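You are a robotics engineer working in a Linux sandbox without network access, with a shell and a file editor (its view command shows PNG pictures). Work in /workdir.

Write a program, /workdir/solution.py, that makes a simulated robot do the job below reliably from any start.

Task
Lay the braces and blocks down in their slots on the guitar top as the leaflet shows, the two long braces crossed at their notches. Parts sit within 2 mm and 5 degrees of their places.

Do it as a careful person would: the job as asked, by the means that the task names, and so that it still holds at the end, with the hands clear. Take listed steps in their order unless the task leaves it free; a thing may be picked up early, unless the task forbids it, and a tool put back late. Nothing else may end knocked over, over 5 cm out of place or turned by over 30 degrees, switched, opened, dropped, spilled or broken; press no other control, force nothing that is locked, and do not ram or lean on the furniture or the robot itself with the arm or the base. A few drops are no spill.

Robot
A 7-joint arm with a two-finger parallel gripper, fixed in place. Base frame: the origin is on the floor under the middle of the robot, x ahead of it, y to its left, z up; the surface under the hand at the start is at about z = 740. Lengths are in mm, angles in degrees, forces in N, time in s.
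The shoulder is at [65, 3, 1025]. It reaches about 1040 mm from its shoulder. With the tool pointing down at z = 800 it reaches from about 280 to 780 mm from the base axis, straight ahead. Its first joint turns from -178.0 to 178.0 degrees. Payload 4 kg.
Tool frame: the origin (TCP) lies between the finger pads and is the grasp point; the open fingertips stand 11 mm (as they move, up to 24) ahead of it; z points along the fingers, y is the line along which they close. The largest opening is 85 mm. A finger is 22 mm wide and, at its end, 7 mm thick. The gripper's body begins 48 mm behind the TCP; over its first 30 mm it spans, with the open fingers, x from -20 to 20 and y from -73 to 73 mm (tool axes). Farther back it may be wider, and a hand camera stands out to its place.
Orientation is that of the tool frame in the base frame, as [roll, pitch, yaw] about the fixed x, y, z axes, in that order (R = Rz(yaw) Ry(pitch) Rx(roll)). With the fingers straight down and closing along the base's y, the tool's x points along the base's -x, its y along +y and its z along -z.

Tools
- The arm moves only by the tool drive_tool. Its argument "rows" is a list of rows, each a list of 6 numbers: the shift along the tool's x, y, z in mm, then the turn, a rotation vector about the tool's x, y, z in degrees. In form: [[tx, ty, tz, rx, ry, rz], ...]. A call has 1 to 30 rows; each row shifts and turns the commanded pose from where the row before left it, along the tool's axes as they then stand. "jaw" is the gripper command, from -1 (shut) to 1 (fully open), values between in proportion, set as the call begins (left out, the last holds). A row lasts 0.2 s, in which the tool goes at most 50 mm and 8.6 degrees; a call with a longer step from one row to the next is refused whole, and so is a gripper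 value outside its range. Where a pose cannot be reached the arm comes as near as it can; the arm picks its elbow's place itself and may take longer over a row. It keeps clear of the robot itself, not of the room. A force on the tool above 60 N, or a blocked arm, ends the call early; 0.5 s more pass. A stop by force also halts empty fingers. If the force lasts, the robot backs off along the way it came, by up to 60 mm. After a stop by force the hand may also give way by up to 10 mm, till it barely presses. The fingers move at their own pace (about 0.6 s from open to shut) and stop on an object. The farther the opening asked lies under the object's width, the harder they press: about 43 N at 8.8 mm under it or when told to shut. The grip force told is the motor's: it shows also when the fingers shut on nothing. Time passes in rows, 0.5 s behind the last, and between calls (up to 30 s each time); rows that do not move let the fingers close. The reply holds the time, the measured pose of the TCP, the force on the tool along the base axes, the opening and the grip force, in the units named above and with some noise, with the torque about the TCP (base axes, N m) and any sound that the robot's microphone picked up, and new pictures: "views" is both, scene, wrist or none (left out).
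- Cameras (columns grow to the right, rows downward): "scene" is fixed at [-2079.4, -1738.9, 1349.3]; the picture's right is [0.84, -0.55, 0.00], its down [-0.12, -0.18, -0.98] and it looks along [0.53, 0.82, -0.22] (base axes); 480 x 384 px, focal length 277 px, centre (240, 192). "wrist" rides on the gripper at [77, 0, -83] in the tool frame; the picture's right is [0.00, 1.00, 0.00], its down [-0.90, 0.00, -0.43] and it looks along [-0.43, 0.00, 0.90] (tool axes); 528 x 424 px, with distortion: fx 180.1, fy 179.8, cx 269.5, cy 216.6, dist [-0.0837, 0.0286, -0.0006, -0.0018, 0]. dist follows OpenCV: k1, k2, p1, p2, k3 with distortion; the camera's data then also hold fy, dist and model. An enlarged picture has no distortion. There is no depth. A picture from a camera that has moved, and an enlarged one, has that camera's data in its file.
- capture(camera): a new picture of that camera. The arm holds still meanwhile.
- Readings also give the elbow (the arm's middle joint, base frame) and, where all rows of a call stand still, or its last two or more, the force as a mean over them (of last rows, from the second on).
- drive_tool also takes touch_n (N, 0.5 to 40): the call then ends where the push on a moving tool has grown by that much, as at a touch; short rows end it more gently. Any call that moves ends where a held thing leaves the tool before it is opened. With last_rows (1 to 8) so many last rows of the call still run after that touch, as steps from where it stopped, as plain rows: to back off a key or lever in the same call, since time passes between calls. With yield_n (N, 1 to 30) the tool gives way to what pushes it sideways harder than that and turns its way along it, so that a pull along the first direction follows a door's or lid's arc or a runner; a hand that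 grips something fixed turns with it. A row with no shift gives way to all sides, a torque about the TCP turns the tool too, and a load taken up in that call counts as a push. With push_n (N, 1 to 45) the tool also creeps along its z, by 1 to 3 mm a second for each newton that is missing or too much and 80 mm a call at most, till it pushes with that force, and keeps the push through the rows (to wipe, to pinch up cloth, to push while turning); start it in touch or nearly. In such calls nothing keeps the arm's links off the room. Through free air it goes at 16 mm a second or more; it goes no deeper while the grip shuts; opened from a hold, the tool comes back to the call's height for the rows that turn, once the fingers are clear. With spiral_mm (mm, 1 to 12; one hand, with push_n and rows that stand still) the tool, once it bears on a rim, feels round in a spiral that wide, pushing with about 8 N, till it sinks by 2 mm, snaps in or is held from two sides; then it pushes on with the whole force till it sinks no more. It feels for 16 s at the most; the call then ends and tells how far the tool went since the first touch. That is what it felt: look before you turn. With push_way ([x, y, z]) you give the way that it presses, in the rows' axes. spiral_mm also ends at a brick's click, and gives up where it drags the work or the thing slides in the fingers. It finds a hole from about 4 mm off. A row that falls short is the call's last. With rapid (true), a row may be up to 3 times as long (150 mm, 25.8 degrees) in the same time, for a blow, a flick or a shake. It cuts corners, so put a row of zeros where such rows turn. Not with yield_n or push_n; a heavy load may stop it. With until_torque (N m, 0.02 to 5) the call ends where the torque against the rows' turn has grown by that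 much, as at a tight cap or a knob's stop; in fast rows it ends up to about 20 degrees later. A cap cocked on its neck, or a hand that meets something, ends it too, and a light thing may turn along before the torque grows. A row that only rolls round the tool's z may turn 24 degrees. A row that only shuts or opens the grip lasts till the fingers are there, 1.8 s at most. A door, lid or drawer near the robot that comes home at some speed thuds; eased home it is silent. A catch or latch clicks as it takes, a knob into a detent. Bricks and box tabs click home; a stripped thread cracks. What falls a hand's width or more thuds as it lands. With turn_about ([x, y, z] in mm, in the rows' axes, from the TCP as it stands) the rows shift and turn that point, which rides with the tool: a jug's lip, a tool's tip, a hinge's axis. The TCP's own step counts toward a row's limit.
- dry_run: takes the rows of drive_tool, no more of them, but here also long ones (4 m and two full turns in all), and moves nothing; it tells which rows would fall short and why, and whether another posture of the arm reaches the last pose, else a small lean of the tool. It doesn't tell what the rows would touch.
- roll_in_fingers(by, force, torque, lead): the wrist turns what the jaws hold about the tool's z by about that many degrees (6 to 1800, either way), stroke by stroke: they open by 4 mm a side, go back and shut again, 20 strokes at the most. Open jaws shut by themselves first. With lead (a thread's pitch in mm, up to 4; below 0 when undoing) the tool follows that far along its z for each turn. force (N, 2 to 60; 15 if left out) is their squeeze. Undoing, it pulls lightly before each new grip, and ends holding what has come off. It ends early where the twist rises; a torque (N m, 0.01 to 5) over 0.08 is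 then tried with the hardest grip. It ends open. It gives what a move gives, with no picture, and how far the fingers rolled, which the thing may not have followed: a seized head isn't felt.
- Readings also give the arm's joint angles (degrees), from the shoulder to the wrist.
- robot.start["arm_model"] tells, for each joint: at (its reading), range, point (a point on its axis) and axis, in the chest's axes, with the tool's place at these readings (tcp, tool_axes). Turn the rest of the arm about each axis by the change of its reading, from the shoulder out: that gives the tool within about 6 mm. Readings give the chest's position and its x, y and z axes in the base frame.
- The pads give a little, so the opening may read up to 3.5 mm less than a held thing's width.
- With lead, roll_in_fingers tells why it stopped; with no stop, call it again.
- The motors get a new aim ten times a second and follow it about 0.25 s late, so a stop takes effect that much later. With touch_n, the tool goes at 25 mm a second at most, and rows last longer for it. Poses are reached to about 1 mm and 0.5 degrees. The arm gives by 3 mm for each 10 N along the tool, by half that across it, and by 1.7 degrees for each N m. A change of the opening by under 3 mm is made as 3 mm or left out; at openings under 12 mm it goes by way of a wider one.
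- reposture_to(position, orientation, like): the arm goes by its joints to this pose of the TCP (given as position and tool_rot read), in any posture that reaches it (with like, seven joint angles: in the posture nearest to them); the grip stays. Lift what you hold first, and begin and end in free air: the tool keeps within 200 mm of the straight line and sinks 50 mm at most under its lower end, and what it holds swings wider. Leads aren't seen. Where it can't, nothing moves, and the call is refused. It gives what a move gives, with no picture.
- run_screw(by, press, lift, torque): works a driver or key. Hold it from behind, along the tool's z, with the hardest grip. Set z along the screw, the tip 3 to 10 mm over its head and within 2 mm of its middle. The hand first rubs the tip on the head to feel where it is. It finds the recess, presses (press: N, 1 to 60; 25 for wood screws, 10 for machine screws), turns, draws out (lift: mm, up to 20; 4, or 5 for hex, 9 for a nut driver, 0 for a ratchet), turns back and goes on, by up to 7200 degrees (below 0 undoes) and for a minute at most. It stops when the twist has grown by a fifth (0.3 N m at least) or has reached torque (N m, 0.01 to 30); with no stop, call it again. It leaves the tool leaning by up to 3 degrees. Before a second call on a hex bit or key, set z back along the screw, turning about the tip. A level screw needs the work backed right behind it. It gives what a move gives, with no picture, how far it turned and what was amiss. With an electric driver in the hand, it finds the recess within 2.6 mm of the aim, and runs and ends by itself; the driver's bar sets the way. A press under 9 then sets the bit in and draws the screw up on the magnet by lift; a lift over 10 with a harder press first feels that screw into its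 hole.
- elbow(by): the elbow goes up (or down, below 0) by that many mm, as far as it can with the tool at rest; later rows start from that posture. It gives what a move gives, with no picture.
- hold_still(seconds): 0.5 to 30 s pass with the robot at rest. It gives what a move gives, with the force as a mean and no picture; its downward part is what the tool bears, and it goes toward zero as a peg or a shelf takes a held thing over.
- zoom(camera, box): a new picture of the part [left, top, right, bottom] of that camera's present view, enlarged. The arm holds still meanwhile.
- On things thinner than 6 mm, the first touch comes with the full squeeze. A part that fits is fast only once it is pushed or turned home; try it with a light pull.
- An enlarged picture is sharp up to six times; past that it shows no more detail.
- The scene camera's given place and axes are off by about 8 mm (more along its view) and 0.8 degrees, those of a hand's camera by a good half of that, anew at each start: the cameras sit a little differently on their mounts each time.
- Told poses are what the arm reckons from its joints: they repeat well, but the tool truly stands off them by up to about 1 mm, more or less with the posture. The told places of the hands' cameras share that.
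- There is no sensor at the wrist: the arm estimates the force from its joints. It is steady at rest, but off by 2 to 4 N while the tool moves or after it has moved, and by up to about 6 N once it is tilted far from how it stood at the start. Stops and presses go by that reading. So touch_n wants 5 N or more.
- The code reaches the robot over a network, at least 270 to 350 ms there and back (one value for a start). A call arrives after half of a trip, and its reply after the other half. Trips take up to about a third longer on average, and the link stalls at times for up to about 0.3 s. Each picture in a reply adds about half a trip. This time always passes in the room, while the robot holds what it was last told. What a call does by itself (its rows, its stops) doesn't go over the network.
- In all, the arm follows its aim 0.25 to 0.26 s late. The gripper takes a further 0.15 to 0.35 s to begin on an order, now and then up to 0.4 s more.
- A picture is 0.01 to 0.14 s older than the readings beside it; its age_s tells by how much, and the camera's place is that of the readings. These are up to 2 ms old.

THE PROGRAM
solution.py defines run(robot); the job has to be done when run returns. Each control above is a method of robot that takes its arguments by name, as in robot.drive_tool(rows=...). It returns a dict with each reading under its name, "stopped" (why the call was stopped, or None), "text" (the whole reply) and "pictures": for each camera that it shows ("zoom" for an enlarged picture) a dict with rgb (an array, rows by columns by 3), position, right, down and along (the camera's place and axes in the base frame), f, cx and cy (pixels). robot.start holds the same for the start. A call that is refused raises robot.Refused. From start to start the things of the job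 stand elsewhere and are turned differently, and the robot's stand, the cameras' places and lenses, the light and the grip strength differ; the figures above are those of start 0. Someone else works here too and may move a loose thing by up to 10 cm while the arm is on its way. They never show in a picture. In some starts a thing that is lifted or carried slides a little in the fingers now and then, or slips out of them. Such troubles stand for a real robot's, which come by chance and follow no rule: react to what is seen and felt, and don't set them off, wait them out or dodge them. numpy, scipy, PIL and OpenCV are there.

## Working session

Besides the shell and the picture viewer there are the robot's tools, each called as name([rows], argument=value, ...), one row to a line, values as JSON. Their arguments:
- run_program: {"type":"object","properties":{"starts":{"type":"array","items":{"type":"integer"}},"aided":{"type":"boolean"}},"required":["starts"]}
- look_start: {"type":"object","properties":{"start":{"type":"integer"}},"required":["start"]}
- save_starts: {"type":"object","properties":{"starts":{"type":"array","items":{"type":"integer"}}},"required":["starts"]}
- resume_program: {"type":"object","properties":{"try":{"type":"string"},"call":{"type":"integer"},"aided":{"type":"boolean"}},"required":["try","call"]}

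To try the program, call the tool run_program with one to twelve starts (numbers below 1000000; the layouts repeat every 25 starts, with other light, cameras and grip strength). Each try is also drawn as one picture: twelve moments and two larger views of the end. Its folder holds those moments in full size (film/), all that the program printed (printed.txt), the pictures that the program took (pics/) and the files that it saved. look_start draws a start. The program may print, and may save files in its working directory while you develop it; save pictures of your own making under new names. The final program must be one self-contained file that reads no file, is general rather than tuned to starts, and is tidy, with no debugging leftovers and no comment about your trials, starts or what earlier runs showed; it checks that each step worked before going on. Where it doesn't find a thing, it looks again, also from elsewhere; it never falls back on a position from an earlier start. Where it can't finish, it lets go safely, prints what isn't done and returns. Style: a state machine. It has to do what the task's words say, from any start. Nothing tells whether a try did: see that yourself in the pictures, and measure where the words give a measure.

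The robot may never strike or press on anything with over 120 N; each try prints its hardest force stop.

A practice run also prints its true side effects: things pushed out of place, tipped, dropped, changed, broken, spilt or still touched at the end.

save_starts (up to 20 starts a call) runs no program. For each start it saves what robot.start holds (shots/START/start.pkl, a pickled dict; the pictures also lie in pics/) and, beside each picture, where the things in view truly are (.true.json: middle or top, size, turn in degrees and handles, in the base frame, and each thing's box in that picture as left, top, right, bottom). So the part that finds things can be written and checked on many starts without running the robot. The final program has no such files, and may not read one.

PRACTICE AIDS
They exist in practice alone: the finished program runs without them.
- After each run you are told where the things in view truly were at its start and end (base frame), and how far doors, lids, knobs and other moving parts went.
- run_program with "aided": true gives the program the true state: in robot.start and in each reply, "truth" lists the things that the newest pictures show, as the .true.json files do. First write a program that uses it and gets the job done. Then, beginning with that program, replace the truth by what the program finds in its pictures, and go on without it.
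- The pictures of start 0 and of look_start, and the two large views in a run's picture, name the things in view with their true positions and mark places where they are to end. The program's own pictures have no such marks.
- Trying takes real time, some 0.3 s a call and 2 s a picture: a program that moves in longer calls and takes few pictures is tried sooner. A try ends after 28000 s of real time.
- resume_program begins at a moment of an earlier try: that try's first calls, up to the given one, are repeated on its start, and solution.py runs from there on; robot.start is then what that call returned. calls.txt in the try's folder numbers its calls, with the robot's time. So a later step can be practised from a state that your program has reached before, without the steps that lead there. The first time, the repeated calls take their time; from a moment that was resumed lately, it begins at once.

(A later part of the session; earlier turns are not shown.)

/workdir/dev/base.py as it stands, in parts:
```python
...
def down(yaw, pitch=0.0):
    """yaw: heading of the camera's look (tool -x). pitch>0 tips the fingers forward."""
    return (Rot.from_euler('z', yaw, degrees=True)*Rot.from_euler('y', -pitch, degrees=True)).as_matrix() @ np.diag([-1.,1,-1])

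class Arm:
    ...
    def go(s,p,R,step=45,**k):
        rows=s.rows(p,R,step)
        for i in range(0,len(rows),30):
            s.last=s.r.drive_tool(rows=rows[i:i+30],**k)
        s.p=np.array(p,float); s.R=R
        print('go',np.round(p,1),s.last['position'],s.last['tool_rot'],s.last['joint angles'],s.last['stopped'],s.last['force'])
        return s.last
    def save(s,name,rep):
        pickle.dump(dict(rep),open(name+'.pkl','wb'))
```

View /workdir/pics/leaf.png

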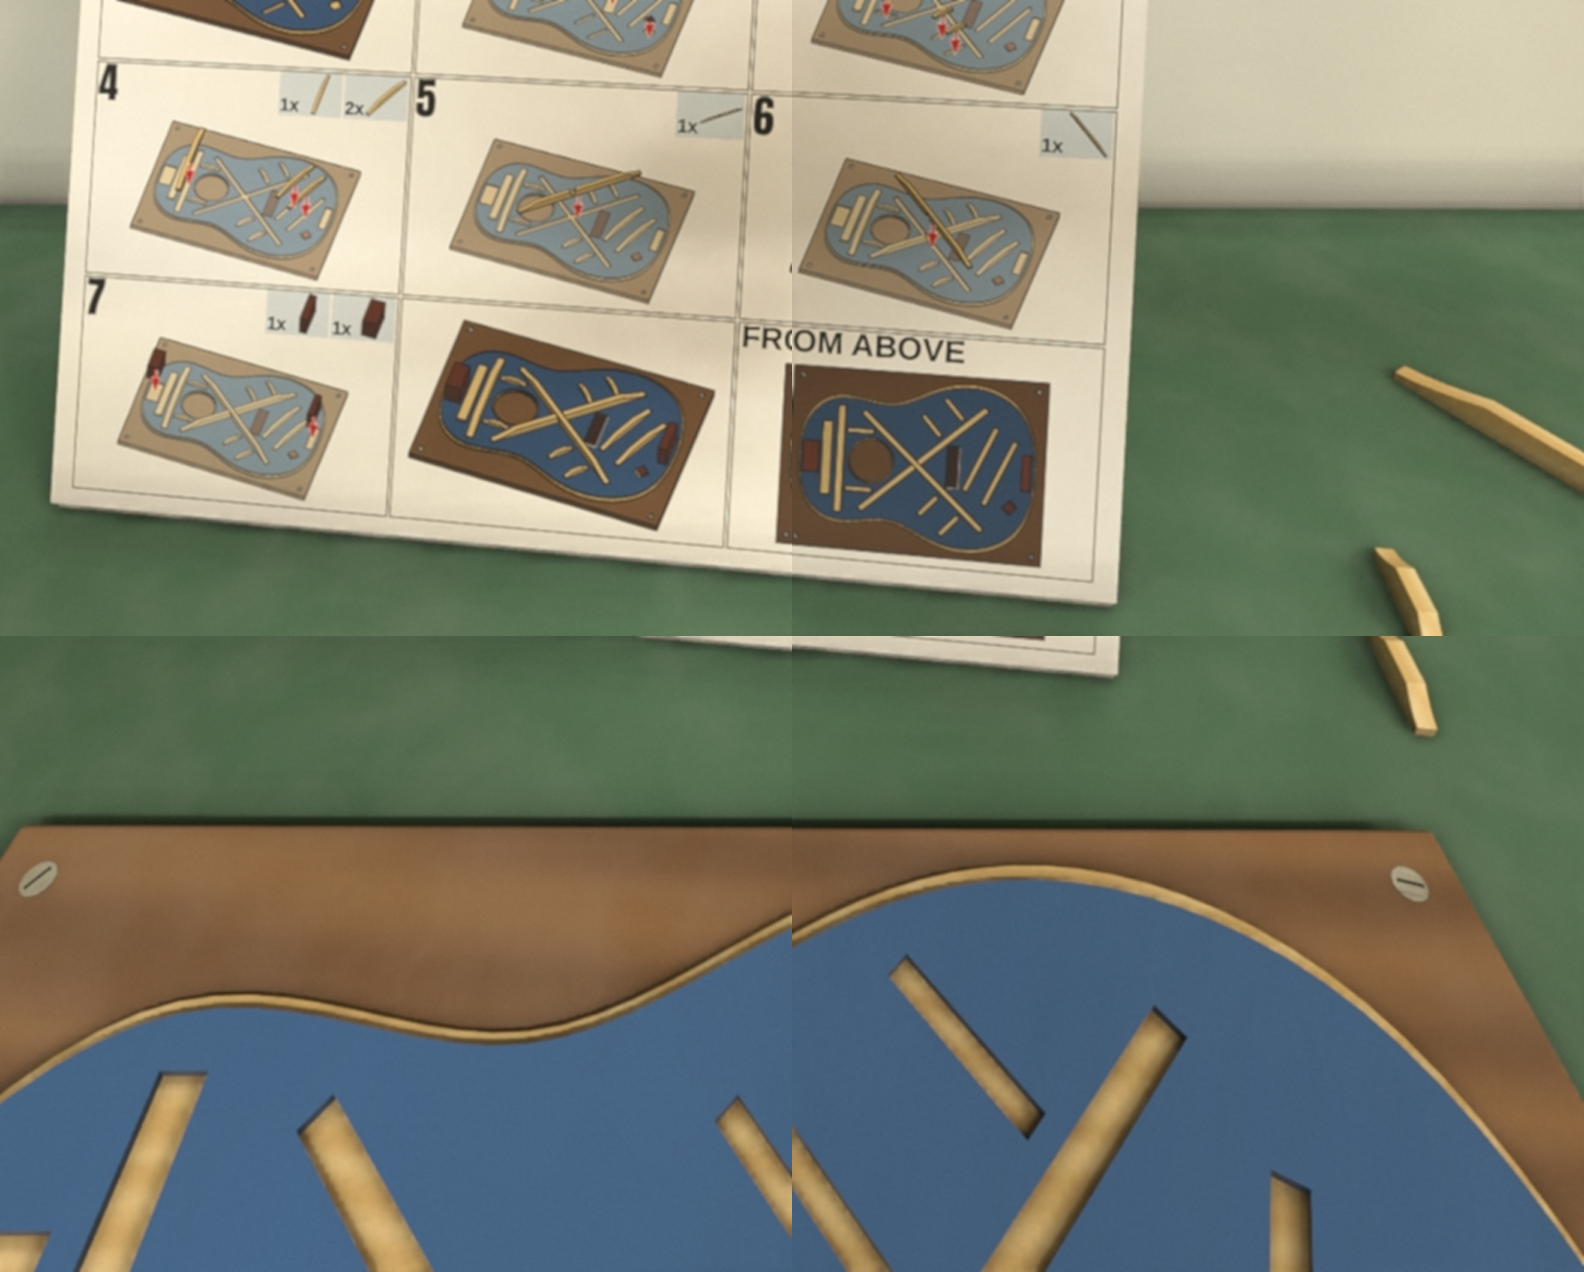

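View /workdir/runs/004_start17/pics/009_zoom.png

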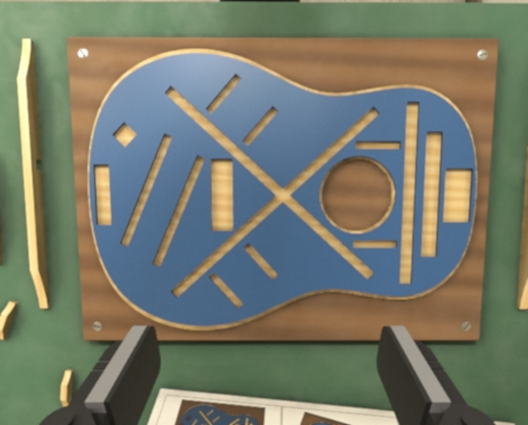

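```bash
cd /workdir; cat dev/base.py > solution.py; cat >> solution.py <<'EOF'
def find(rep,name):
    t=rep['truth']
    t=t['things'] if isinstance(t,dict) else t
    return [x for x in t if x['name']==name]
def proj(pic,P):
    d=np.array(P)-pic['position']; c=np.array([d@pic['right'],d@pic['down'],d@pic['along']])
    K=np.array([[pic['f'],0,pic['cx']],[0,pic.get('fy',pic['f']),pic['cy']],[0,0,1]])
    return cv2.projectPoints(c[None],np.zeros(3),np.zeros(3),K,pic.get('dist',np.zeros(5)))[0].ravel()
def box(pic,pts):
    q=np.array([proj(pic,p) for p in pts]); lo=q.min(0);hi=q.max(0)
    return [int(max(0,lo[0])),int(max(0,lo[1])),int(min(528,hi[0])),int(min(424,hi[1]))]
def run(robot):
    a=Arm(robot)
    lo=find(robot.start,'long lower brace')[0]['centre']; up=find(robot.start,'long upper brace')[0]['centre']
    c=(np.array(lo)+up)/2; d=np.array(lo)-up; h=np.degrees(np.arctan2(d[1],d[0]))-90
    f=np.array([np.cos(np.radians(h)),np.sin(np.radians(h)),0])
    p=c+f*20; p[2]=1100
    r=a.go(p,down(h,20),views='wrist')
    L=find(r,'bracing leaflet')[0]; print(L)
    hy=L['yaw']+90; f2=np.array([np.cos(np.radians(hy)),np.sin(np.radians(hy)),0]); s2=np.array([-f2[1],f2[0],0])
    C=np.array(L['centre']); p=C-f2*230; p[2]=1060
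    r=a.go(p,down(hy,45),views='wrist'); pic=r['pictures']['wrist']
    upv=(f2*160+np.array([0,0,265.]))
    k=0
    for v in (0.42,0.15,-0.12,-0.37):
        for u in (130,0,-130):
            m=C+upv*v+s2*u
            if v==0.42 and u!=0: continue
            w=80 if v<0.4 else 210
            z=robot.zoom(camera='wrist',box=box(pic,[m+upv*e*0.19+s2*g*w for e in(-1,1) for g in(-1,1)])); k+=1
    p=c+f*77; p[2]=1050
    r=a.go(p,down(h,-20),views='wrist'); a.save('top',r); pic=r['pictures']['wrist']
    s=np.array([-f[1],f[0],0])
    z=robot.zoom(camera='wrist',box=box(pic,[c+f*e*190+s*g*260 for e in(-1,1) for g in(-1,1)])); a.save('ztop',z)
    print(r['truth'])
EOF
```

```text
(no output)
```

run_program(starts=[17,5,0,18], aided=true)

```text
start 17: the program crashed; ended at 2 s after 1 calls; force stops 0; side effects: none; picture: runs/005_start17/film.png
truly, at the start (base frame, mm): long lower brace middle [435.0, 311.0, 748.0], turned 1.0 degrees; long upper brace middle [434.0, -237.0, 748.0], turned 0.0 degrees; thick brace middle [496.0, 355.0, 749.0], turned 0.0 degrees; tone bar middle [465.0, -285.0, 747.0], turned 178.0 degrees; tone bar middle [748.0, -314.0, 747.0], turned 32.0 degrees; short brace middle [383.0, -332.0, 745.0], turned -10.0 degrees; short brace middle [427.0, 412.0, 745.0], turned -15.0 degrees; short brace middle [594.0, -281.0, 745.0], turned -22.0 degrees; short brace middle [509.0, 398.0, 745.0], turned 25.0 degrees; short brace middle [677.0, -216.0, 745.0], turned -6.0 degrees; short brace middle [605.0, 402.0, 745.0], turned 35.0 degrees; flat strip middle [528.0, 489.0, 744.0], turned 148.0 degrees; neck block middle [550.0, -380.0, 760.0], turned -164.0 degrees; tail block middle [458.0, -388.0, 760.0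], turned -103.0 degrees; bridge plate middle [325.0, 385.0, 752.0], turned -11.0 degrees; square cleat middle [332.0, -312.0, 743.0], turned -68.0 degrees
truly, at the end (base frame, mm): long lower brace middle [435.0, 311.0, 748.0], turned 1.0 degrees; long upper brace middle [434.0, -237.0, 748.0], turned 0.0 degrees; thick brace middle [496.0, 355.0, 749.0], turned 0.0 degrees; tone bar middle [465.0, -285.0, 747.0], turned 178.0 degrees; tone bar middle [748.0, -314.0, 747.0], turned 32.0 degrees; short brace middle [383.0, -332.0, 745.0], turned -10.0 degrees; short brace middle [427.0, 412.0, 745.0], turned -15.0 degrees; short brace middle [594.0, -281.0, 745.0], turned -22.0 degrees; short brace middle [509.0, 398.0, 745.0], turned 25.0 degrees; short brace middle [677.0, -216.0, 745.0], turned -6.0 degrees; short brace middle [605.0, 402.0, 745.0], turned 35.0 degrees; flat strip middle [528.0, 489.0, 744.0], turned 148.0 degrees; neck block middle [550.0, -380.0, 760.0], turned -164.0 degrees; tail block middle [458.0, -388.0, 760.0], turned -103.0 degrees; bridge plate middle [325.0, 385.0, 752.0], turned -11.0 degrees; square cleat middle [332.0, -312.0, 743.0], turned -68.0 degrees
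go [ 454.5   37.  1100. ] [454.2, 37.0, 1099.7] [-179.9, 19.8, -179.9] [113.0, -34.7, 64.3, 103.8, 46.6, 80.4, 127.3] None [0.9, -0.7, -0.1]
Traceback (most recent call last):
  File "solution.py", line 49, in run
    L=find(r,'bracing leaflet')[0]; print(L)
      ~~~~~~~~~~~~~~~~~~~~~~~~~^^^
IndexError: list index out of range

start 5: the program ran to its end; ended at 13 s after 14 calls; force stops 0; side effects: none; picture: runs/005_start5/film.png
truly, at the start (base frame, mm): long lower brace middle [295.0, 556.0, 748.0], turned -144.0 degrees; long upper brace middle [615.0, 86.0, 748.0], turned 39.0 degrees; thick brace middle [231.0, 563.0, 749.0], turned 47.0 degrees; tone bar middle [681.0, -71.0, 747.0], turned 155.0 degrees; tone bar middle [857.0, 253.0, 747.0], turned 92.0 degrees; short brace middle [476.0, 23.0, 745.0], turned 60.0 degrees; short brace middle [671.0, 219.0, 745.0], turned 35.0 degrees; neck block middle [856.0, 27.0, 760.0], turned -19.0 degrees; tail block middle [781.0, 17.0, 760.0], turned 133.0 degrees; square cleat middle [682.0, 17.0, 743.0], turned 27.0 degrees; bracing leaflet middle [637.0, 501.0, 873.0], turned -41.0 degrees
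truly, at the end (base frame, mm): long lower brace middle [295.0, 556.0, 748.0], turned -144.0 degrees; long upper brace middle [615.0, 86.0, 748.0], turned 39.0 degrees; thick brace middle [231.0, 563.0, 749.0], turned 47.0 degrees; tone bar middle [681.0, -71.0, 747.0], turned 155.0 degrees; tone bar middle [857.0, 253.0, 747.0], turned 92.0 degrees; short brace middle [476.0, 23.0, 745.0], turned 60.0 degrees; short brace middle [96.0, 553.0, 745.0], turned 17.0 degrees; short brace middle [671.0, 219.0, 745.0], turned 35.0 degrees; short brace middle [170.0, 560.0, 745.0], turned 57.0 degrees; short brace middle [725.0, 110.0, 745.0], turned 28.0 degrees; short brace middle [228.0, 685.0, 745.0], turned 14.0 degrees; flat strip middle [149.0, 669.0, 744.0], turned -131.0 degrees; neck block middle [856.0, 27.0, 760.0], turned -19.0 degrees; tail block middle [781.0, 17.0, 760.0], turned 133.0 degrees; bridge plate middle [58.0, 448.0, 752.0], turned 56.0 degrees; square cleat middle [682.0, 17.0, 743.0], turned 27.0 degrees
4 1060. ] [486.4, 327.4, 1060.2] [179.9, 45.3, -130.9] [-22.7, 17.9, -65.1, 112.2, 21.4, 16.1, 176.3] None [0.3, 0.0, -0.2]
go [ 518.6  364.3 1050. ] [513.5, 359.3, 1050.1] [179.0, -12.2, -144.0] [35.4, 54.4, -12.1, 21.2, 8.1, 116.9, 175.2] None [0.8, -1.6, 0.9]
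[{'name': 'long lower brace', 'centre': [295.0, 556.0, 748.0], 'size': [290.0, 9.0, 16.0], 'yaw': -144.0, 'tilt': 0, 'foot_top_z': [740.0, 756.0]}, {'name': 'long upper brace', 'centre': [615.0, 86.0, 748.0], 'size': [290.0, 9.0, 16.0], 'yaw': 39.0, 'tilt': 0, 'foot_top_z': [740.0, 756.0]}, {'name': 'thick brace', 'centre': [231.0, 563.0, 749.0], 'size': [190.0, 12.0, 17.0], 'yaw': 47.0, 'tilt': 0, 'foot_top_z': [740.0, 757.0]}, {'name': 'tone bar', 'centre': [681.0, -71.0, 747.0], 'size': [125.0, 8.0, 13.0], 'yaw': 155.0, 'tilt': 0, 'foot_top_z': [740.0, 753.0]}, {'name': 'tone bar', 'centre': [857.0, 253.0, 747.0], 'size': [125.0, 8.0, 13.0], 'yaw': 92.0, 'tilt': 0, 'foot_top_z': [740.0, 753.0]}, {'name': 'short brace', 'centre': [476.0, 23.0, 745.0], 'size': [46.0, 7.0, 11.0], 'yaw': 60.0, 'tilt': 0, 'foot_top_z': [740.0, 751.0]}, {'name': 'short brace', 'centre': [96.0, 553.0, 745.0], 'size': [46.0, 7.0, 11.0], 'yaw': 17.0, 'tilt': 0, 'foot_top_z': [740.0, 751.0]}, {'name': 'short brace', 'centre': [671.0, 219.0, 745.0], 'size': [46.0, 7.0, 11.0], 'yaw': 35.0, 'tilt': 0, 'foot_top_z': [740.0, 751.0]}, {'name': 'short brace', 'centre': [170.0, 560.0, 745.0], 'size': [46.0, 7.0, 11.0], 'yaw': 57.0, 'tilt': 0, 'foot_top_z': [740.0, 751.0]}, {'name': 'short brace', 'centre': [725.0, 110.0, 745.0], 'size': [46.0, 7.0, 11.0], 'yaw': 28.0, 'tilt': 0, 'foot_top_z': [740.0, 751.0]}, {'name': 'short brace', 'centre': [228.0, 685.0, 745.0], 'size': [46.0, 7.0, 11.0], 'yaw': 14.0, 'tilt': 0, 'foot_top_z': [740.0, 751.0]}, {'name': 'flat strip', 'centre': [149.0, 669.0, 744.0], 'size': [130.0, 16.0, 8.0], 'yaw': -131.0, 'tilt': 0, 'foot_top_z': [740.0, 748.0]}, {'name': 'neck block', 'centre': [856.0, 27.0, 760.0], 'size': [55.0, 28.0, 40.0], 'yaw': -19.0, 'tilt': 0, 'foot_top_z':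 [740.0, 780.0]}, {'name': 'tail block', 'centre': [781.0, 17.0, 760.0], 'size': [62.0, 15.0, 40.0], 'yaw': 133.0, 'tilt': 0, 'foot_top_z': [740.0, 780.0]}, {'name': 'bridge plate', 'centre': [58.0, 448.0, 752.0], 'size': [74.0, 22.0, 4.0], 'yaw': 56.0, 'tilt': 0, 'foot_top_z': [750.0, 754.0]}, {'name': 'square cleat', 'centre': [682.0, 17.0, 743.0], 'size': [17.0, 17.0, 7.0], 'yaw': 27.0, 'tilt': 0, 'foot_top_z': [740.0, 747.0]}]

start 0: the program crashed; ended at 2 s after 1 calls; force stops 0; side effects: none; picture: runs/005_start0/film.png
truly, at the start (base frame, mm): long lower brace middle [588.0, -111.0, 748.0], turned -47.0 degrees; long upper brace middle [209.0, -448.0, 748.0], turned -47.0 degrees; thick brace middle [651.0, -109.0, 749.0], turned -36.0 degrees; tone bar middle [347.0, -633.0, 747.0], turned -59.0 degrees; short brace middle [679.0, -3.0, 745.0], turned -22.0 degrees; short brace middle [684.0, -62.0, 745.0], turned -41.0 degrees; short brace middle [731.0, -114.0, 745.0], turned -30.0 degrees; flat strip middle [799.0, -31.0, 744.0], turned -34.0 degrees; neck block middle [375.0, -753.0, 760.0], turned 104.0 degrees; bridge plate middle [566.0, 33.0, 752.0], turned -46.0 degrees; plate rest middle [566.0, 33.0, 745.0], turned -46.0 degrees
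truly, at the end (base frame, mm): long lower brace middle [588.0, -111.0, 748.0], turned -47.0 degrees; long upper brace middle [209.0, -448.0, 748.0], turned -47.0 degrees; thick brace middle [651.0, -109.0, 749.0], turned -36.0 degrees; tone bar middle [163.0, -678.0, 747.0], turned -42.0 degrees; tone bar middle [347.0, -633.0, 747.0], turned -59.0 degrees; short brace middle [62.0, -474.0, 745.0], turned -64.0 degrees; short brace middle [679.0, -3.0, 745.0], turned -22.0 degrees; short brace middle [196.0, -618.0, 745.0], turned -58.0 degrees; short brace middle [684.0, -62.0, 745.0], turned -41.0 degrees; short brace middle [318.0, -696.0, 745.0], turned -68.0 degrees; short brace middle [731.0, -114.0, 745.0], turned -30.0 degrees; flat strip middle [799.0, -31.0, 744.0], turned -34.0 degrees; neck block middle [375.0, -753.0, 760.0], turned 104.0 degrees; tail block middle [115.0, -590.0, 760.0], turned -140.0 degrees; bridge plate middle [566.0, 33.0, 752.0], turned -46.0 degrees; square cleat middle [86.0, -423.0, 743.0], turned -10.0 degrees
go [ 411.8 -294.4 1100. ] [411.4, -294.8, 1099.8] [179.8, 20.1, 131.4] [82.3, -40.8, 72.6, 95.3, 55.8, 86.0, 123.0] None [0.9, 0.0, 1.0]
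Traceback (most recent call last):
  File "solution.py", line 49, in run
    L=find(r,'bracing leaflet')[0]; print(L)
      ~~~~~~~~~~~~~~~~~~~~~~~~~^^^
IndexError: list index out of range

start 18: the program crashed; ended at 3 s after 1 calls; force stops 0; side effects: none; picture: runs/005_start18/film.png
truly, at the start (base frame, mm): long lower brace middle [435.0, 247.0, 748.0], turned 1.0 degrees; long upper brace middle [422.0, -293.0, 748.0], turned 12.0 degrees; thick brace middle [506.0, 284.0, 749.0], turned 0.0 degrees; tone bar middle [558.0, -418.0, 747.0], turned 12.0 degrees; tone bar middle [726.0, -249.0, 747.0], turned 143.0 degrees; short brace middle [364.0, -393.0, 745.0], turned 19.0 degrees; short brace middle [435.0, 366.0, 745.0], turned 20.0 degrees; short brace middle [438.0, -375.0, 745.0], turned -2.0 degrees; short brace middle [542.0, 363.0, 745.0], turned 10.0 degrees; short brace middle [649.0, -366.0, 745.0], turned -31.0 degrees; short brace middle [682.0, 300.0, 745.0], turned -15.0 degrees; flat strip middle [617.0, 428.0, 744.0], turned -67.0 degrees; neck block middle [593.0, -530.0, 760.0], turned 45.0 degrees; tail block middle [409.0, -509.0, 760.0], turned 4.0 degrees; bridge plate middle [328.0, 325.0, 752.0], turned -6.0 degrees; square cleat middle [442.0, -416.0, 743.0], turned -72.0 degrees
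truly, at the end (base frame, mm): long lower brace middle [435.0, 247.0, 748.0], turned 1.0 degrees; long upper brace middle [422.0, -293.0, 748.0], turned 12.0 degrees; thick brace middle [506.0, 284.0, 749.0], turned 0.0 degrees; tone bar middle [558.0, -418.0, 747.0], turned 12.0 degrees; tone bar middle [726.0, -249.0, 747.0], turned 143.0 degrees; short brace middle [364.0, -393.0, 745.0], turned 19.0 degrees; short brace middle [435.0, 366.0, 745.0], turned 20.0 degrees; short brace middle [438.0, -375.0, 745.0], turned -2.0 degrees; short brace middle [542.0, 363.0, 745.0], turned 10.0 degrees; short brace middle [649.0, -366.0, 745.0], turned -31.0 degrees; short brace middle [682.0, 300.0, 745.0], turned -15.0 degrees; flat strip middle [617.0, 428.0, 744.0], turned -67.0 degrees; neck block middle [593.0, -530.0, 760.0], turned 45.0 degrees; tail block middle [409.0, -509.0, 760.0], turned 4.0 degrees; bridge plate middle [328.0, 325.0, 752.0], turned -6.0 degrees; square cleat middle [442.0, -416.0, 743.0], turned -72.0 degrees
go [ 448.5  -23.5 1100. ] [448.6, -23.9, 1099.6] [179.7, 19.9, 178.8] [-102.4, 8.7, -105.2, 101.9, 10.4, 60.7, 173.8] None [-0.2, -0.2, 1.3]
Traceback (most recent call last):
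  File "solution.py", line 49, in run
    L=find(r,'bracing leaflet')[0]; print(L)
      ~~~~~~~~~~~~~~~~~~~~~~~~~^^^
IndexError: list index out of range
```

```bash
cd /workdir; ls runs/005_start5/pics/*zoom.png; python3 -c "
import cv2,numpy as np,glob
fs=sorted(glob.glob('runs/005_start5/pics/*zoom.png'))
ims=[cv2.resize(cv2.imread(f)[::-1,::-1],(528,424)) for f in fs]
cv2.imwrite('pics/leaf.png',np.vstack([np.hstack(ims[1+3*k:4+3*k]) for k in range(3)]))
cv2.imwrite('pics/leaf0.png',np.hstack([ims[0],ims[-1]]))
"
```

```text
runs/005_start5/pics/003_zoom.png
runs/005_start5/pics/004_zoom.png
runs/005_start5/pics/005_zoom.png
runs/005_start5/pics/007_zoom.png
runs/005_start5/pics/008_zoom.png
runs/005_start5/pics/009_zoom.png
runs/005_start5/pics/010_zoom.png
runs/005_start5/pics/011_zoom.png
runs/005_start5/pics/012_zoom.png
runs/005_start5/pics/013_zoom.png
runs/005_start5/pics/016_zoom.png
```

View /workdir/pics/leaf.png

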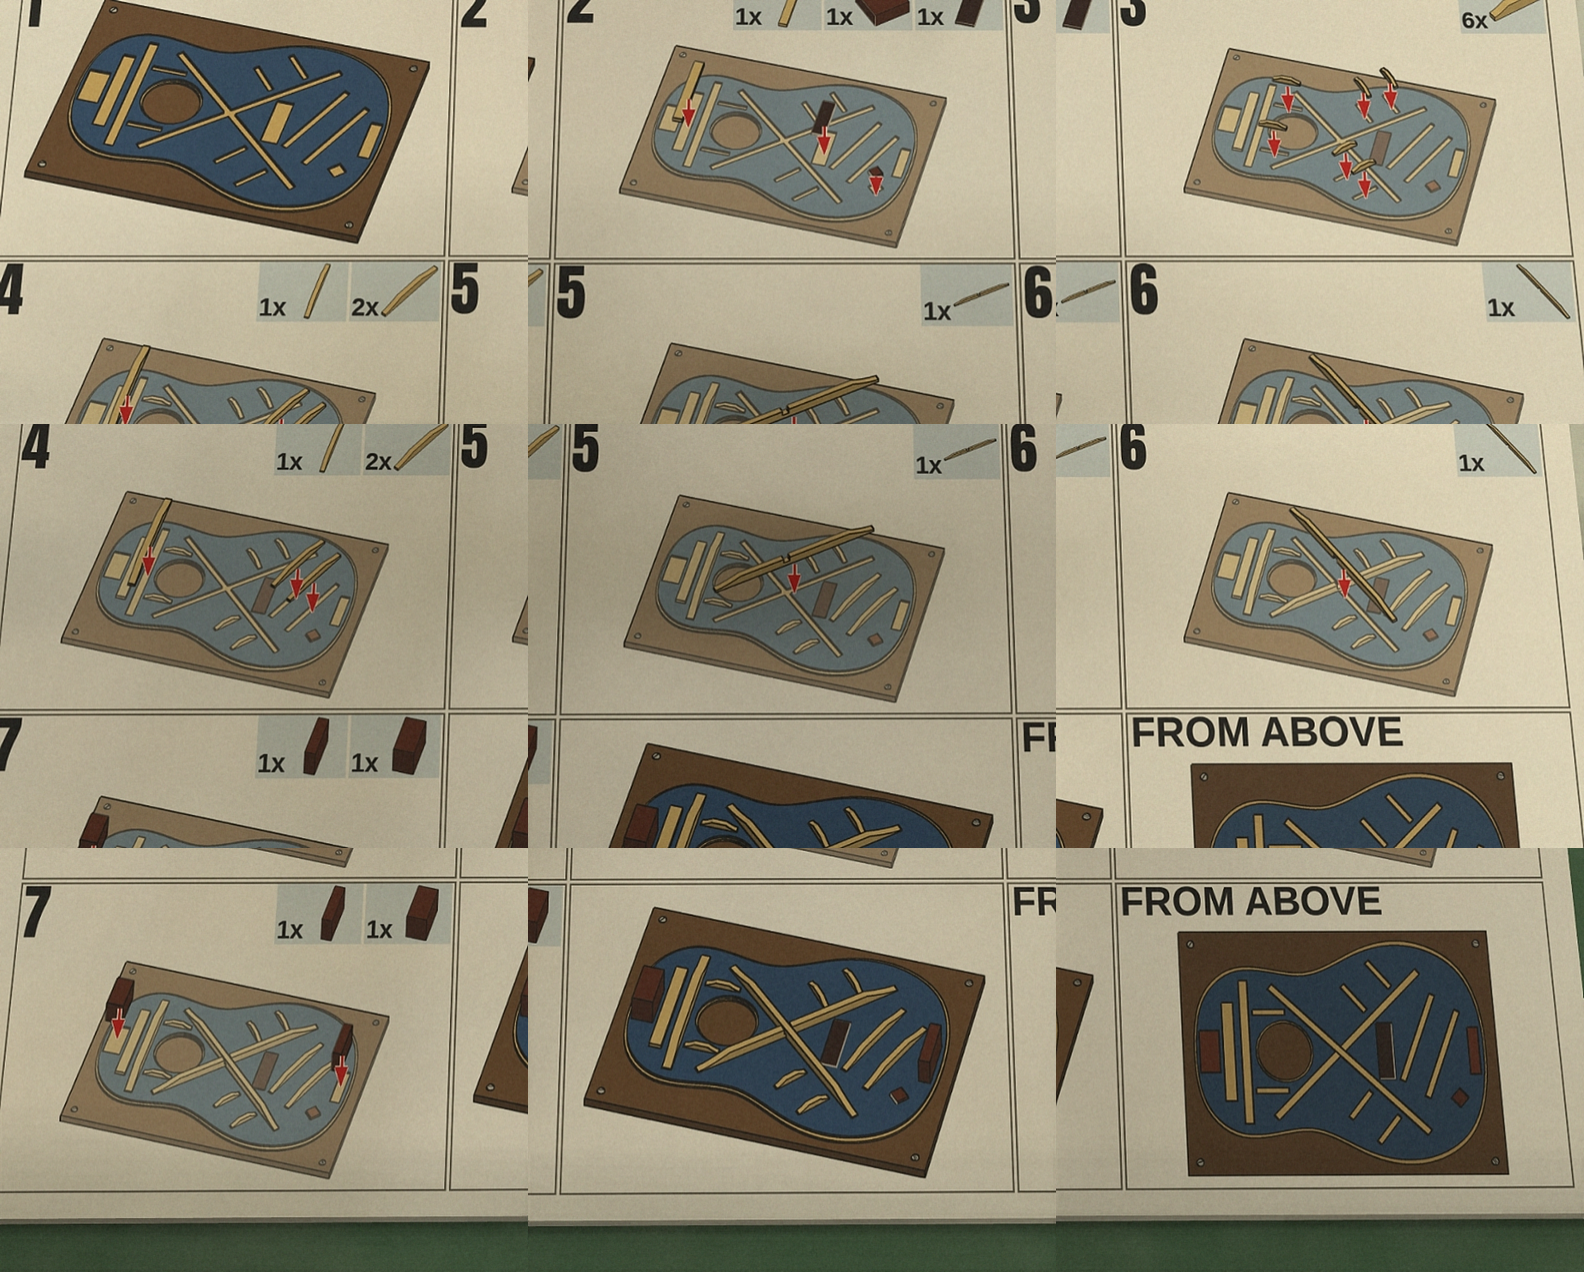

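View /workdir/pics/leaf0.png

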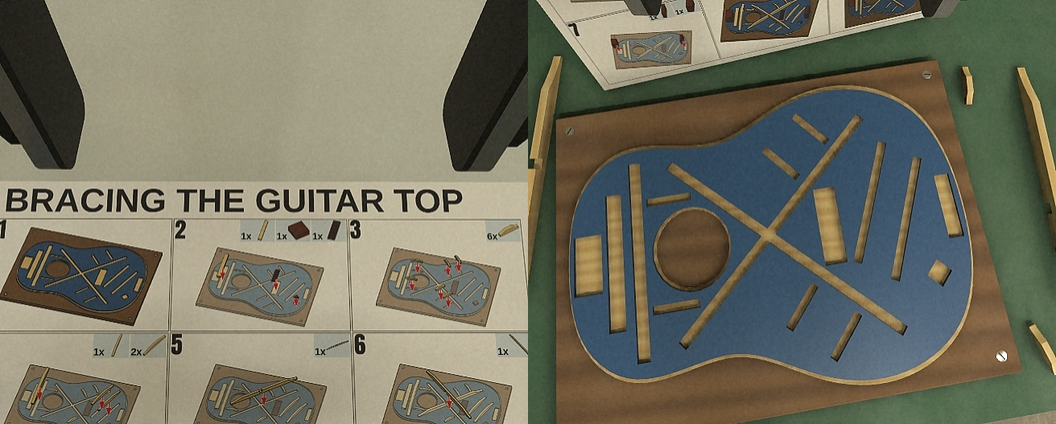

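```bash
cd /workdir; cat >> dev/base.py <<'EOF'

def proj(pic,P):
    d=np.array(P)-pic['position']; c=np.array([d@pic['right'],d@pic['down'],d@pic['along']])
    K=np.array([[pic['f'],0,pic['cx']],[0,pic.get('fy',pic['f']),pic['cy']],[0,0,1]])
    return cv2.projectPoints(c[None],np.zeros(3),np.zeros(3),K,pic.get('dist',np.zeros(5)))[0].ravel()
def box(pic,pts):
    q=np.array([proj(pic,p) for p in pts]); lo=q.min(0);hi=q.max(0)
    return [int(max(0,lo[0])),int(max(0,lo[1])),int(min(528,hi[0])),int(min(424,hi[1]))]
def aim(target,yaw,pitch,dist):
    R=down(yaw,pitch); return np.array(target)-R@(np.array([77,0,-83.])+dist*np.array([-.43,0,.9])),R
EOF
cat dev/base.py > solution.py; cat >> solution.py <<'EOF'
def run(robot):
    a=Arm(robot); log=[]
    r=robot.reposture_to(position=[400,37,1000],orientation=[180,0,0],like=[0,20,0,90,0,70,0])
    print(r['text']); a.p=np.array([400,37,1000.]); a.R=down(180)
    C=np.array([445,37,757.])
    for yaw,pitch,dist,dy in [(180,-20,300,0),(110,-20,300,0),(30,-10,280,0),(180,5,280,0),(250,-20,300,0),(330,0,280,0),(180,-15,200,110),(180,-15,200,-110)]:
        p,R=aim(C+[0,dy,0],yaw,pitch,dist)
        if yaw in(180,):a.go((a.p+p)/2,down((yaw+getattr(a,'yaw',180))/2,pitch))
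        a.yaw=yaw
        r=a.go(p,R); r=robot.drive_tool(rows=[[0]*6]*2,views='wrist'); log.append(dict(r))
        for b in ([130,110,270,222],[260,110,400,222],[130,210,270,322],[260,210,400,322]):
            log.append(dict(robot.zoom(camera='wrist',box=b)))
    pickle.dump(log,open('cal.pkl','wb')); log=[]
    for nm,P,yaws in [('plate',(325,385,750),(170,260)),('lower',(435,311,748),(270,)),('lower',(535,330,748),(270,)),('short',(509,398,745),(295,)),('strip',(528,489,745),(240,)),
         ('upper',(434,-237,748),(90,)),('tone',(465,-285,748),(90,)),('neck',(550,-380,760),(150,60)),('tail',(458,-388,760),(120,40)),('cleat',(332,-312,743),(150,))]:
        for yaw in yaws:
            p,R=aim(P,yaw,15,210)
            q=(a.p+p)/2; q[2]=930
            a.go(q,down((yaw+a.yaw)/2,15)); a.yaw=yaw
            r=a.go(p,R); r=robot.drive_tool(rows=[[0]*6]*2,views='wrist'); log.append(dict(r))
            w=100 if nm in('lower','upper','tone','strip') else 45
            log.append(dict(robot.zoom(camera='wrist',box=[265-w,212-int(w*.8),265+w,212+int(w*.8)])))
    pickle.dump(log,open('parts.pkl','wb'))
    print('.'*900)
EOF
```

```text
(no output)
```

run_program(starts=[17])

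```text
start 17: the program ran to its end; ended at 140 s after 105 calls; force stops 0; side effects: none; picture: runs/006_start17/film.png
truly, at the start (base frame, mm): long lower brace middle [435.0, 311.0, 748.0], turned 1.0 degrees; long upper brace middle [434.0, -237.0, 748.0], turned 0.0 degrees; thick brace middle [496.0, 355.0, 749.0], turned 0.0 degrees; tone bar middle [465.0, -285.0, 747.0], turned 178.0 degrees; tone bar middle [748.0, -314.0, 747.0], turned 32.0 degrees; short brace middle [383.0, -332.0, 745.0], turned -10.0 degrees; short brace middle [427.0, 412.0, 745.0], turned -15.0 degrees; short brace middle [594.0, -281.0, 745.0], turned -22.0 degrees; short brace middle [509.0, 398.0, 745.0], turned 25.0 degrees; short brace middle [677.0, -216.0, 745.0], turned -6.0 degrees; short brace middle [605.0, 402.0, 745.0], turned 35.0 degrees; flat strip middle [528.0, 489.0, 744.0], turned 148.0 degrees; neck block middle [550.0, -380.0, 760.0], turned -164.0 degrees; tail block middle [458.0, -388.0, 760.0], turned -103.0 degrees; bridge plate middle [325.0, 385.0, 752.0], turned -11.0 degrees; square cleat middle [332.0, -312.0, 743.0], turned -68.0 degrees
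truly, at the end (base frame, mm): long lower brace middle [435.0, 311.0, 748.0], turned 1.0 degrees; long upper brace middle [434.0, -237.0, 748.0], turned 0.0 degrees; thick brace middle [496.0, 355.0, 749.0], turned 0.0 degrees; short brace middle [594.0, -281.0, 745.0], turned -22.0 degrees; neck block middle [550.0, -380.0, 760.0], turned -164.0 degrees; tail block middle [458.0, -388.0, 760.0], turned -103.0 degrees; bracing leaflet middle [804.0, 94.0, 873.0], turned -99.0 degrees
 [ 449.5 -301.3  930. ] [652.4, 157.7, 981.9] [179.7, 13.8, 28.3] [16.8, 64.7, 5.3, 10.9, -1.2, 117.9, 13.9] None [0.8, -0.6, -0.5]
go [ 465.  -325.3  846.9] [667.1, 184.1, 899.5] [179.7, 13.9, 28.3] [18.7, 69.3, 4.9, 15.8, -1.5, 108.6, 11.7] None [0.9, -0.8, -0.2]
go [ 524.9 -362.7  930. ] [667.1, 201.4, 921.3] [179.7, 13.4, 36.2] [20.4, 72.7, 6.8, 3.8, -2.2, 116.3, 17.9] None [1.0, -0.7, 2.2]
go [ 584.9 -400.1  858.9] [670.6, 211.6, 908.7] [179.7, 13.1, 41.0] [21.2, 74.9, 0.1, 1.1, 5.2, 116.1, 21.6] None [0.6, -1.1, 0.4]
go [ 557.4 -407.5  930. ] [668.3, 206.3, 920.5] [179.2, 12.9, 33.9] [20.6, 73.4, 13.2, 1.9, -8.8, 117.0, 15.4] None [1.4, 0.2, 0.1]
go [ 529.9 -414.9  858.9] [686.2, 183.7, 849.6] [-178.8, 13.1, -11.0] [14.7, 71.3, 9.6, 20.2, -15.3, 100.4, -23.0] None [0.0, 0.4, 1.5]
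go [ 504.  -418.9  930. ] [690.2, 174.0, 875.8] [-179.2, 12.8, 0.2] [13.7, 77.2, 9.9, 1.6, -13.9, 113.5, -14.5] None [0.3, -1.3, -0.8]
go [ 478.1 -422.9  858.9] [696.6, 149.1, 804.8] [179.8, 12.8, 30.0] [17.6, 74.7, 18.7, 20.9, -13.8, 97.5, 19.1] None [-0.5, -1.3, 0.7]
go [ 452.6 -418.4  930. ] [689.7, 122.7, 874.9] [-178.6, 13.1, -9.6] [11.5, 68.1, 17.9, 23.2, -21.2, 102.0, -14.8] None [0.1, -1.2, 0.4]
go [ 427.1 -413.9  858.9] [687.3, 98.2, 803.7] [-177.8, 14.2, -49.4] [9.6, 63.5, 19.6, 48.6, -30.2, 79.4, -40.7] None [0.2, 0.0, 1.2]
go [ 397. -373.  930.] [644.0, 67.2, 873.1] [-179.1, 12.7, 5.5] [11.0, 56.9, 14.1, 48.4, -11.9, 88.6, 5.3] None [0.6, -1.1, 0.0]
go [ 366.9 -332.1  841.9] [606.1, 38.3, 782.6] [178.6, 13.2, 59.8] [14.4, 53.1, 8.4, 75.1, 5.1, 59.5, 48.1] None [-0.5, -0.4, -0.4]
....................................................................................................................................................................................................................................................................................................................................................................................................................................................................................................................................................................................................................................................................................................................................................................................................................................................................................................................................
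```

```bash
cd /workdir; head -42 runs/006_start17/printed.txt | cut -c1-170; python3 -c "
import pickle
l=pickle.load(open('runs/006_start17/cal.pkl','rb'))
print(l[10]['text']); print(l[10].keys())"
```

```text
time_s: 8.5
position: [400.4, 36.8, 999.7]
tool_rot: [180.0, -0.1, -0.1]
force: [1.1, -0.5, 1.0]
ft_torque: [0.06, 0.05, 0.18]
opening: 85.3
gripper_force: 0.1
joint angles: [-6.1, 8.4, -13.8, 106.7, 2.2, 65.1, -8.6]
elbow: [119.0, -11.9, 1441.1]
chest position: [0.1, -0.1, 1024.9]
chest axes: [[1.0, 0.0, 0.0], [0.0, 1.0, 0.0], [0.0, 0.0, 1.0]]
go [415.   37.  975.3] [415.2, 36.5, 975.1] [180.0, -20.1, 0.3] [-6.3, -0.5, -14.1, 125.3, 4.3, 35.3, -10.7] None [-0.5, -0.8, 1.1]
go [429.9  37.  950.5] [430.1, 37.2, 950.3] [180.0, -20.0, 0.3] [-5.6, 4.2, -14.1, 126.3, 7.5, 30.0, -13.8] None [-0.4, -0.5, 0.9]
go [439.8  51.2 950.5] [439.4, 51.1, 950.5] [-179.8, -19.9, -70.1] [27.0, 16.6, 4.6, 109.8, 22.5, 56.6, -105.8] None [-0.5, -2.5, 0.1]
go [433.4  30.3 931. ] [433.4, 30.6, 931.2] [180.0, -10.0, -150.3] [21.6, 23.3, 19.5, 101.8, -3.5, 65.1, -151.6] None [-0.1, 0.3, -0.2]
go [468.2  33.7 926.3] [468.7, 33.5, 926.0] [180.0, 5.1, -74.8] [1.4, 22.1, 0.9, 102.9, -6.3, 56.5, -71.9] None [0.2, -1.2, 1.3]
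go [503.   37.  921.6] [502.9, 36.8, 921.0] [-179.9, 5.0, 0.3] [-6.2, 30.0, -15.9, 92.1, 7.9, 64.0, -11.5] None [-0.5, -1.0, 0.8]
go [439.8  22.8 950.5] [439.0, 22.6, 950.1] [179.7, -20.3, 70.3] [-49.5, 20.3, -46.9, 112.7, -6.5, 47.8, 79.5] None [-0.2, 0.2, 1.0]
go [407.4  58.7 926. ] [407.4, 58.8, 925.8] [179.9, 0.0, 150.1] [-33.1, 24.8, -57.0, 112.7, 25.0, 55.9, 114.1] None [-0.8, -1.0, 0.5]
go [418.  102.8 889.5] [417.7, 103.4, 889.5] [-179.9, -15.0, 75.0] [-27.1, 23.7, -40.8, 119.5, 2.8, 35.7, 62.6] None [0.0, -1.8, -0.4]
go [428.6 147.  853. ] [428.3, 147.5, 853.1] [180.0, -14.9, -0.1] [35.5, 21.5, 11.1, 126.0, 7.2, 19.6, -32.2] None [0.1, -1.4, 0.4]
go [428.6  37.  853. ] [428.5, 36.7, 852.7] [-179.9, -14.9, 0.1] [8.5, 18.4, 1.9, 131.5, 4.0, 15.3, -10.4] None [-0.2, -0.3, -0.2]
go [428.6 -73.  853. ] [428.4, -73.1, 853.1] [-179.9, -14.9, 0.1] [-22.9, 19.6, -10.3, 129.9, -0.4, 16.2, 14.1] None [0.1, -1.3, -0.3]
go [396.6 152.5 930. ] [396.3, 152.7, 930.7] [179.9, 14.7, -5.0] [12.1, 25.7, -10.2, 98.5, -2.2, 69.3, -25.8] None [0.4, -0.5, 1.3]
go [364.7 378.  848.9] [364.6, 377.6, 849.0] [-179.7, 14.8, -9.9] [36.9, 42.1, -11.0, 86.1, -5.7, 60.7, -52.4] None [0.5, -0.6, 0.6]
go [348.3 401.3 930. ] [347.4, 400.8, 930.0] [-180.0, 15.0, 35.2] [41.9, 42.6, -19.1, 69.6, 7.1, 83.4, -24.2] None [2.0, -0.6, 0.5]
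go [332.  424.7 848.9] [331.0, 425.0, 848.5] [-180.0, 15.1, 80.4] [48.0, 50.2, -24.8, 73.0, 23.0, 76.4, 4.7] None [1.4, -1.5, 0.4]
go [383.5 388.  930. ] [383.0, 388.1, 930.5] [180.0, 14.9, 84.9] [41.1, 44.4, -27.5, 68.6, 24.2, 85.8, 15.9] None [0.3, 0.0, -0.4]
go [435.  351.3 846.9] [434.8, 351.0, 847.4] [180.0, 14.9, 89.9] [35.5, 49.6, -26.0, 75.1, 29.1, 74.0, 22.7] None [-0.4, -0.7, 0.5]
go [485.  360.8 930. ] [484.4, 360.8, 930.4] [-180.0, 14.8, 89.9] [35.1, 49.6, -25.9, 57.4, 27.9, 89.4, 31.6] None [0.5, -1.4, -0.8]
go [535.  370.3 846.9] [535.2, 370.8, 848.0] [180.0, 15.0, 89.9] [35.0, 60.3, -23.5, 49.8, 30.0, 85.5, 34.6] None [-0.6, -0.8, -0.6]
go [513.5 402.4 930. ] [513.0, 401.8, 930.5] [179.9, 14.9, 102.4] [39.3, 55.5, -25.4, 44.8, 31.5, 93.5, 45.0] None [0.2, -1.1, 0.5]
go [492.  434.5 843.9] [491.5, 434.4, 844.6] [-179.9, 14.9, 114.9] [41.3, 59.6, -28.0, 53.7, 36.7, 81.6, 47.5] None [-0.5, -1.8, 0.0]
go [520.1 479.2 930. ] [514.5, 470.4, 914.4] [179.9, 14.8, 92.7] [50.5, 75.1, -22.3, 1.1, 33.1, 114.6, 45.4] None [-0.1, -0.3, -0.3]
go [548.1 523.9 843.9] [514.0, 471.2, 911.9] [179.9, 14.8, 92.2] [50.5, 75.2, -22.3, 1.1, 33.0, 114.5, 44.9] None [1.0, -0.4, 1.1]
go [491.1 123.3 930. ] [647.8, 164.7, 981.8] [180.0, 14.2, 30.4] [17.7, 63.8, 5.3, 12.9, -1.1, 117.1, 15.2] None [-0.5, 0.1, 1.6]
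go [ 434.  -277.3  846.9] [652.7, 157.1, 979.5] [-180.0, 14.1, 28.4] [16.6, 65.4, 5.2, 9.8, -1.4, 118.6, 14.0] None [0.9, -1.1, 0.7]
go [ 449.5 -301.3  930. ] [652.4, 157.7, 981.9] [179.7, 13.8, 28.3] [16.8, 64.7, 5.3, 10.9, -1.2, 117.9, 13.9] None [0.8, -0.6, -0.5]
go [ 465.  -325.3  846.9] [667.1, 184.1, 899.5] [179.7, 13.9, 28.3] [18.7, 69.3, 4.9, 15.8, -1.5, 108.6, 11.7] None [0.9, -0.8, -0.2]
go [ 524.9 -362.7  930. ] [667.1, 201.4, 921.3] [179.7, 13.4, 36.2] [20.4, 72.7, 6.8, 3.8, -2.2, 116.3, 17.9] None [1.0, -0.7, 2.2]
go [ 584.9 -400.1  858.9] [670.6, 211.6, 908.7] [179.7, 13.1, 41.0] [21.2, 74.9, 0.1, 1.1, 5.2, 116.1, 21.6] None [0.6, -1.1, 0.4]
go [ 557.4 -407.5  930. ] [668.3, 206.3, 920.5] [179.2, 12.9, 33.9] [20.6, 73.4, 13.2, 1.9, -8.8, 117.0, 15.4] None [1.4, 0.2, 0.1]
time_s: 24.6
position: [433.5, 30.6, 931.2]
tool_rot: [180.0, -10.0, -150.1]
force: [-0.4, 0.0, 0.2]
mean force: [-0.39, 0.07, 0.21]
ft_torque: [0.05, 0.05, 0.06]
opening: 85.3
gripper_force: 0.1
joint angles: [21.6, 23.3, 19.4, 101.8, -3.4, 65.1, -151.5]
elbow: [218.1, 57.0, 1410.8]
joints allow a turn about the tool's z of: [90.0, -360.0]
chest position: [0.1, -0.1, 1024.9]
chest axes: [[1.0, 0.0, 0.0], [0.0, 1.0, 0.0], [0.0, 0.0, 1.0]]
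dict_keys(['stopped', 'text', 'time_s', 'position', 'tool_rot', 'force', 'mean force', 'ft_torque', 'opening', 'gripper_force', 'joint angles', 'elbow', "joints allow a turn about the tool's z of", 'chest position', 'chest axes', 'pictures'])
```

```bash
cd /workdir; python3 -c "
import pickle,cv2,numpy as np
l=pickle.load(open('runs/006_start17/cal.pkl','rb'))
g=lambda r:cv2.resize(list(r['pictures'].values())[0]['rgb'][:,:,::-1],(528,424))
p=pickle.load(open('runs/006_start17/parts.pkl','rb'))
ims=[g(l[i]) for i in (0,31,37)]+[g(p[i]) for i in (1,3,5,7,9,8)]
cv2.imwrite('pics/a.png',np.vstack([np.hstack(ims[3*k:3+3*k]) for k in range(3)]))
"
```

```text
(no output)
```

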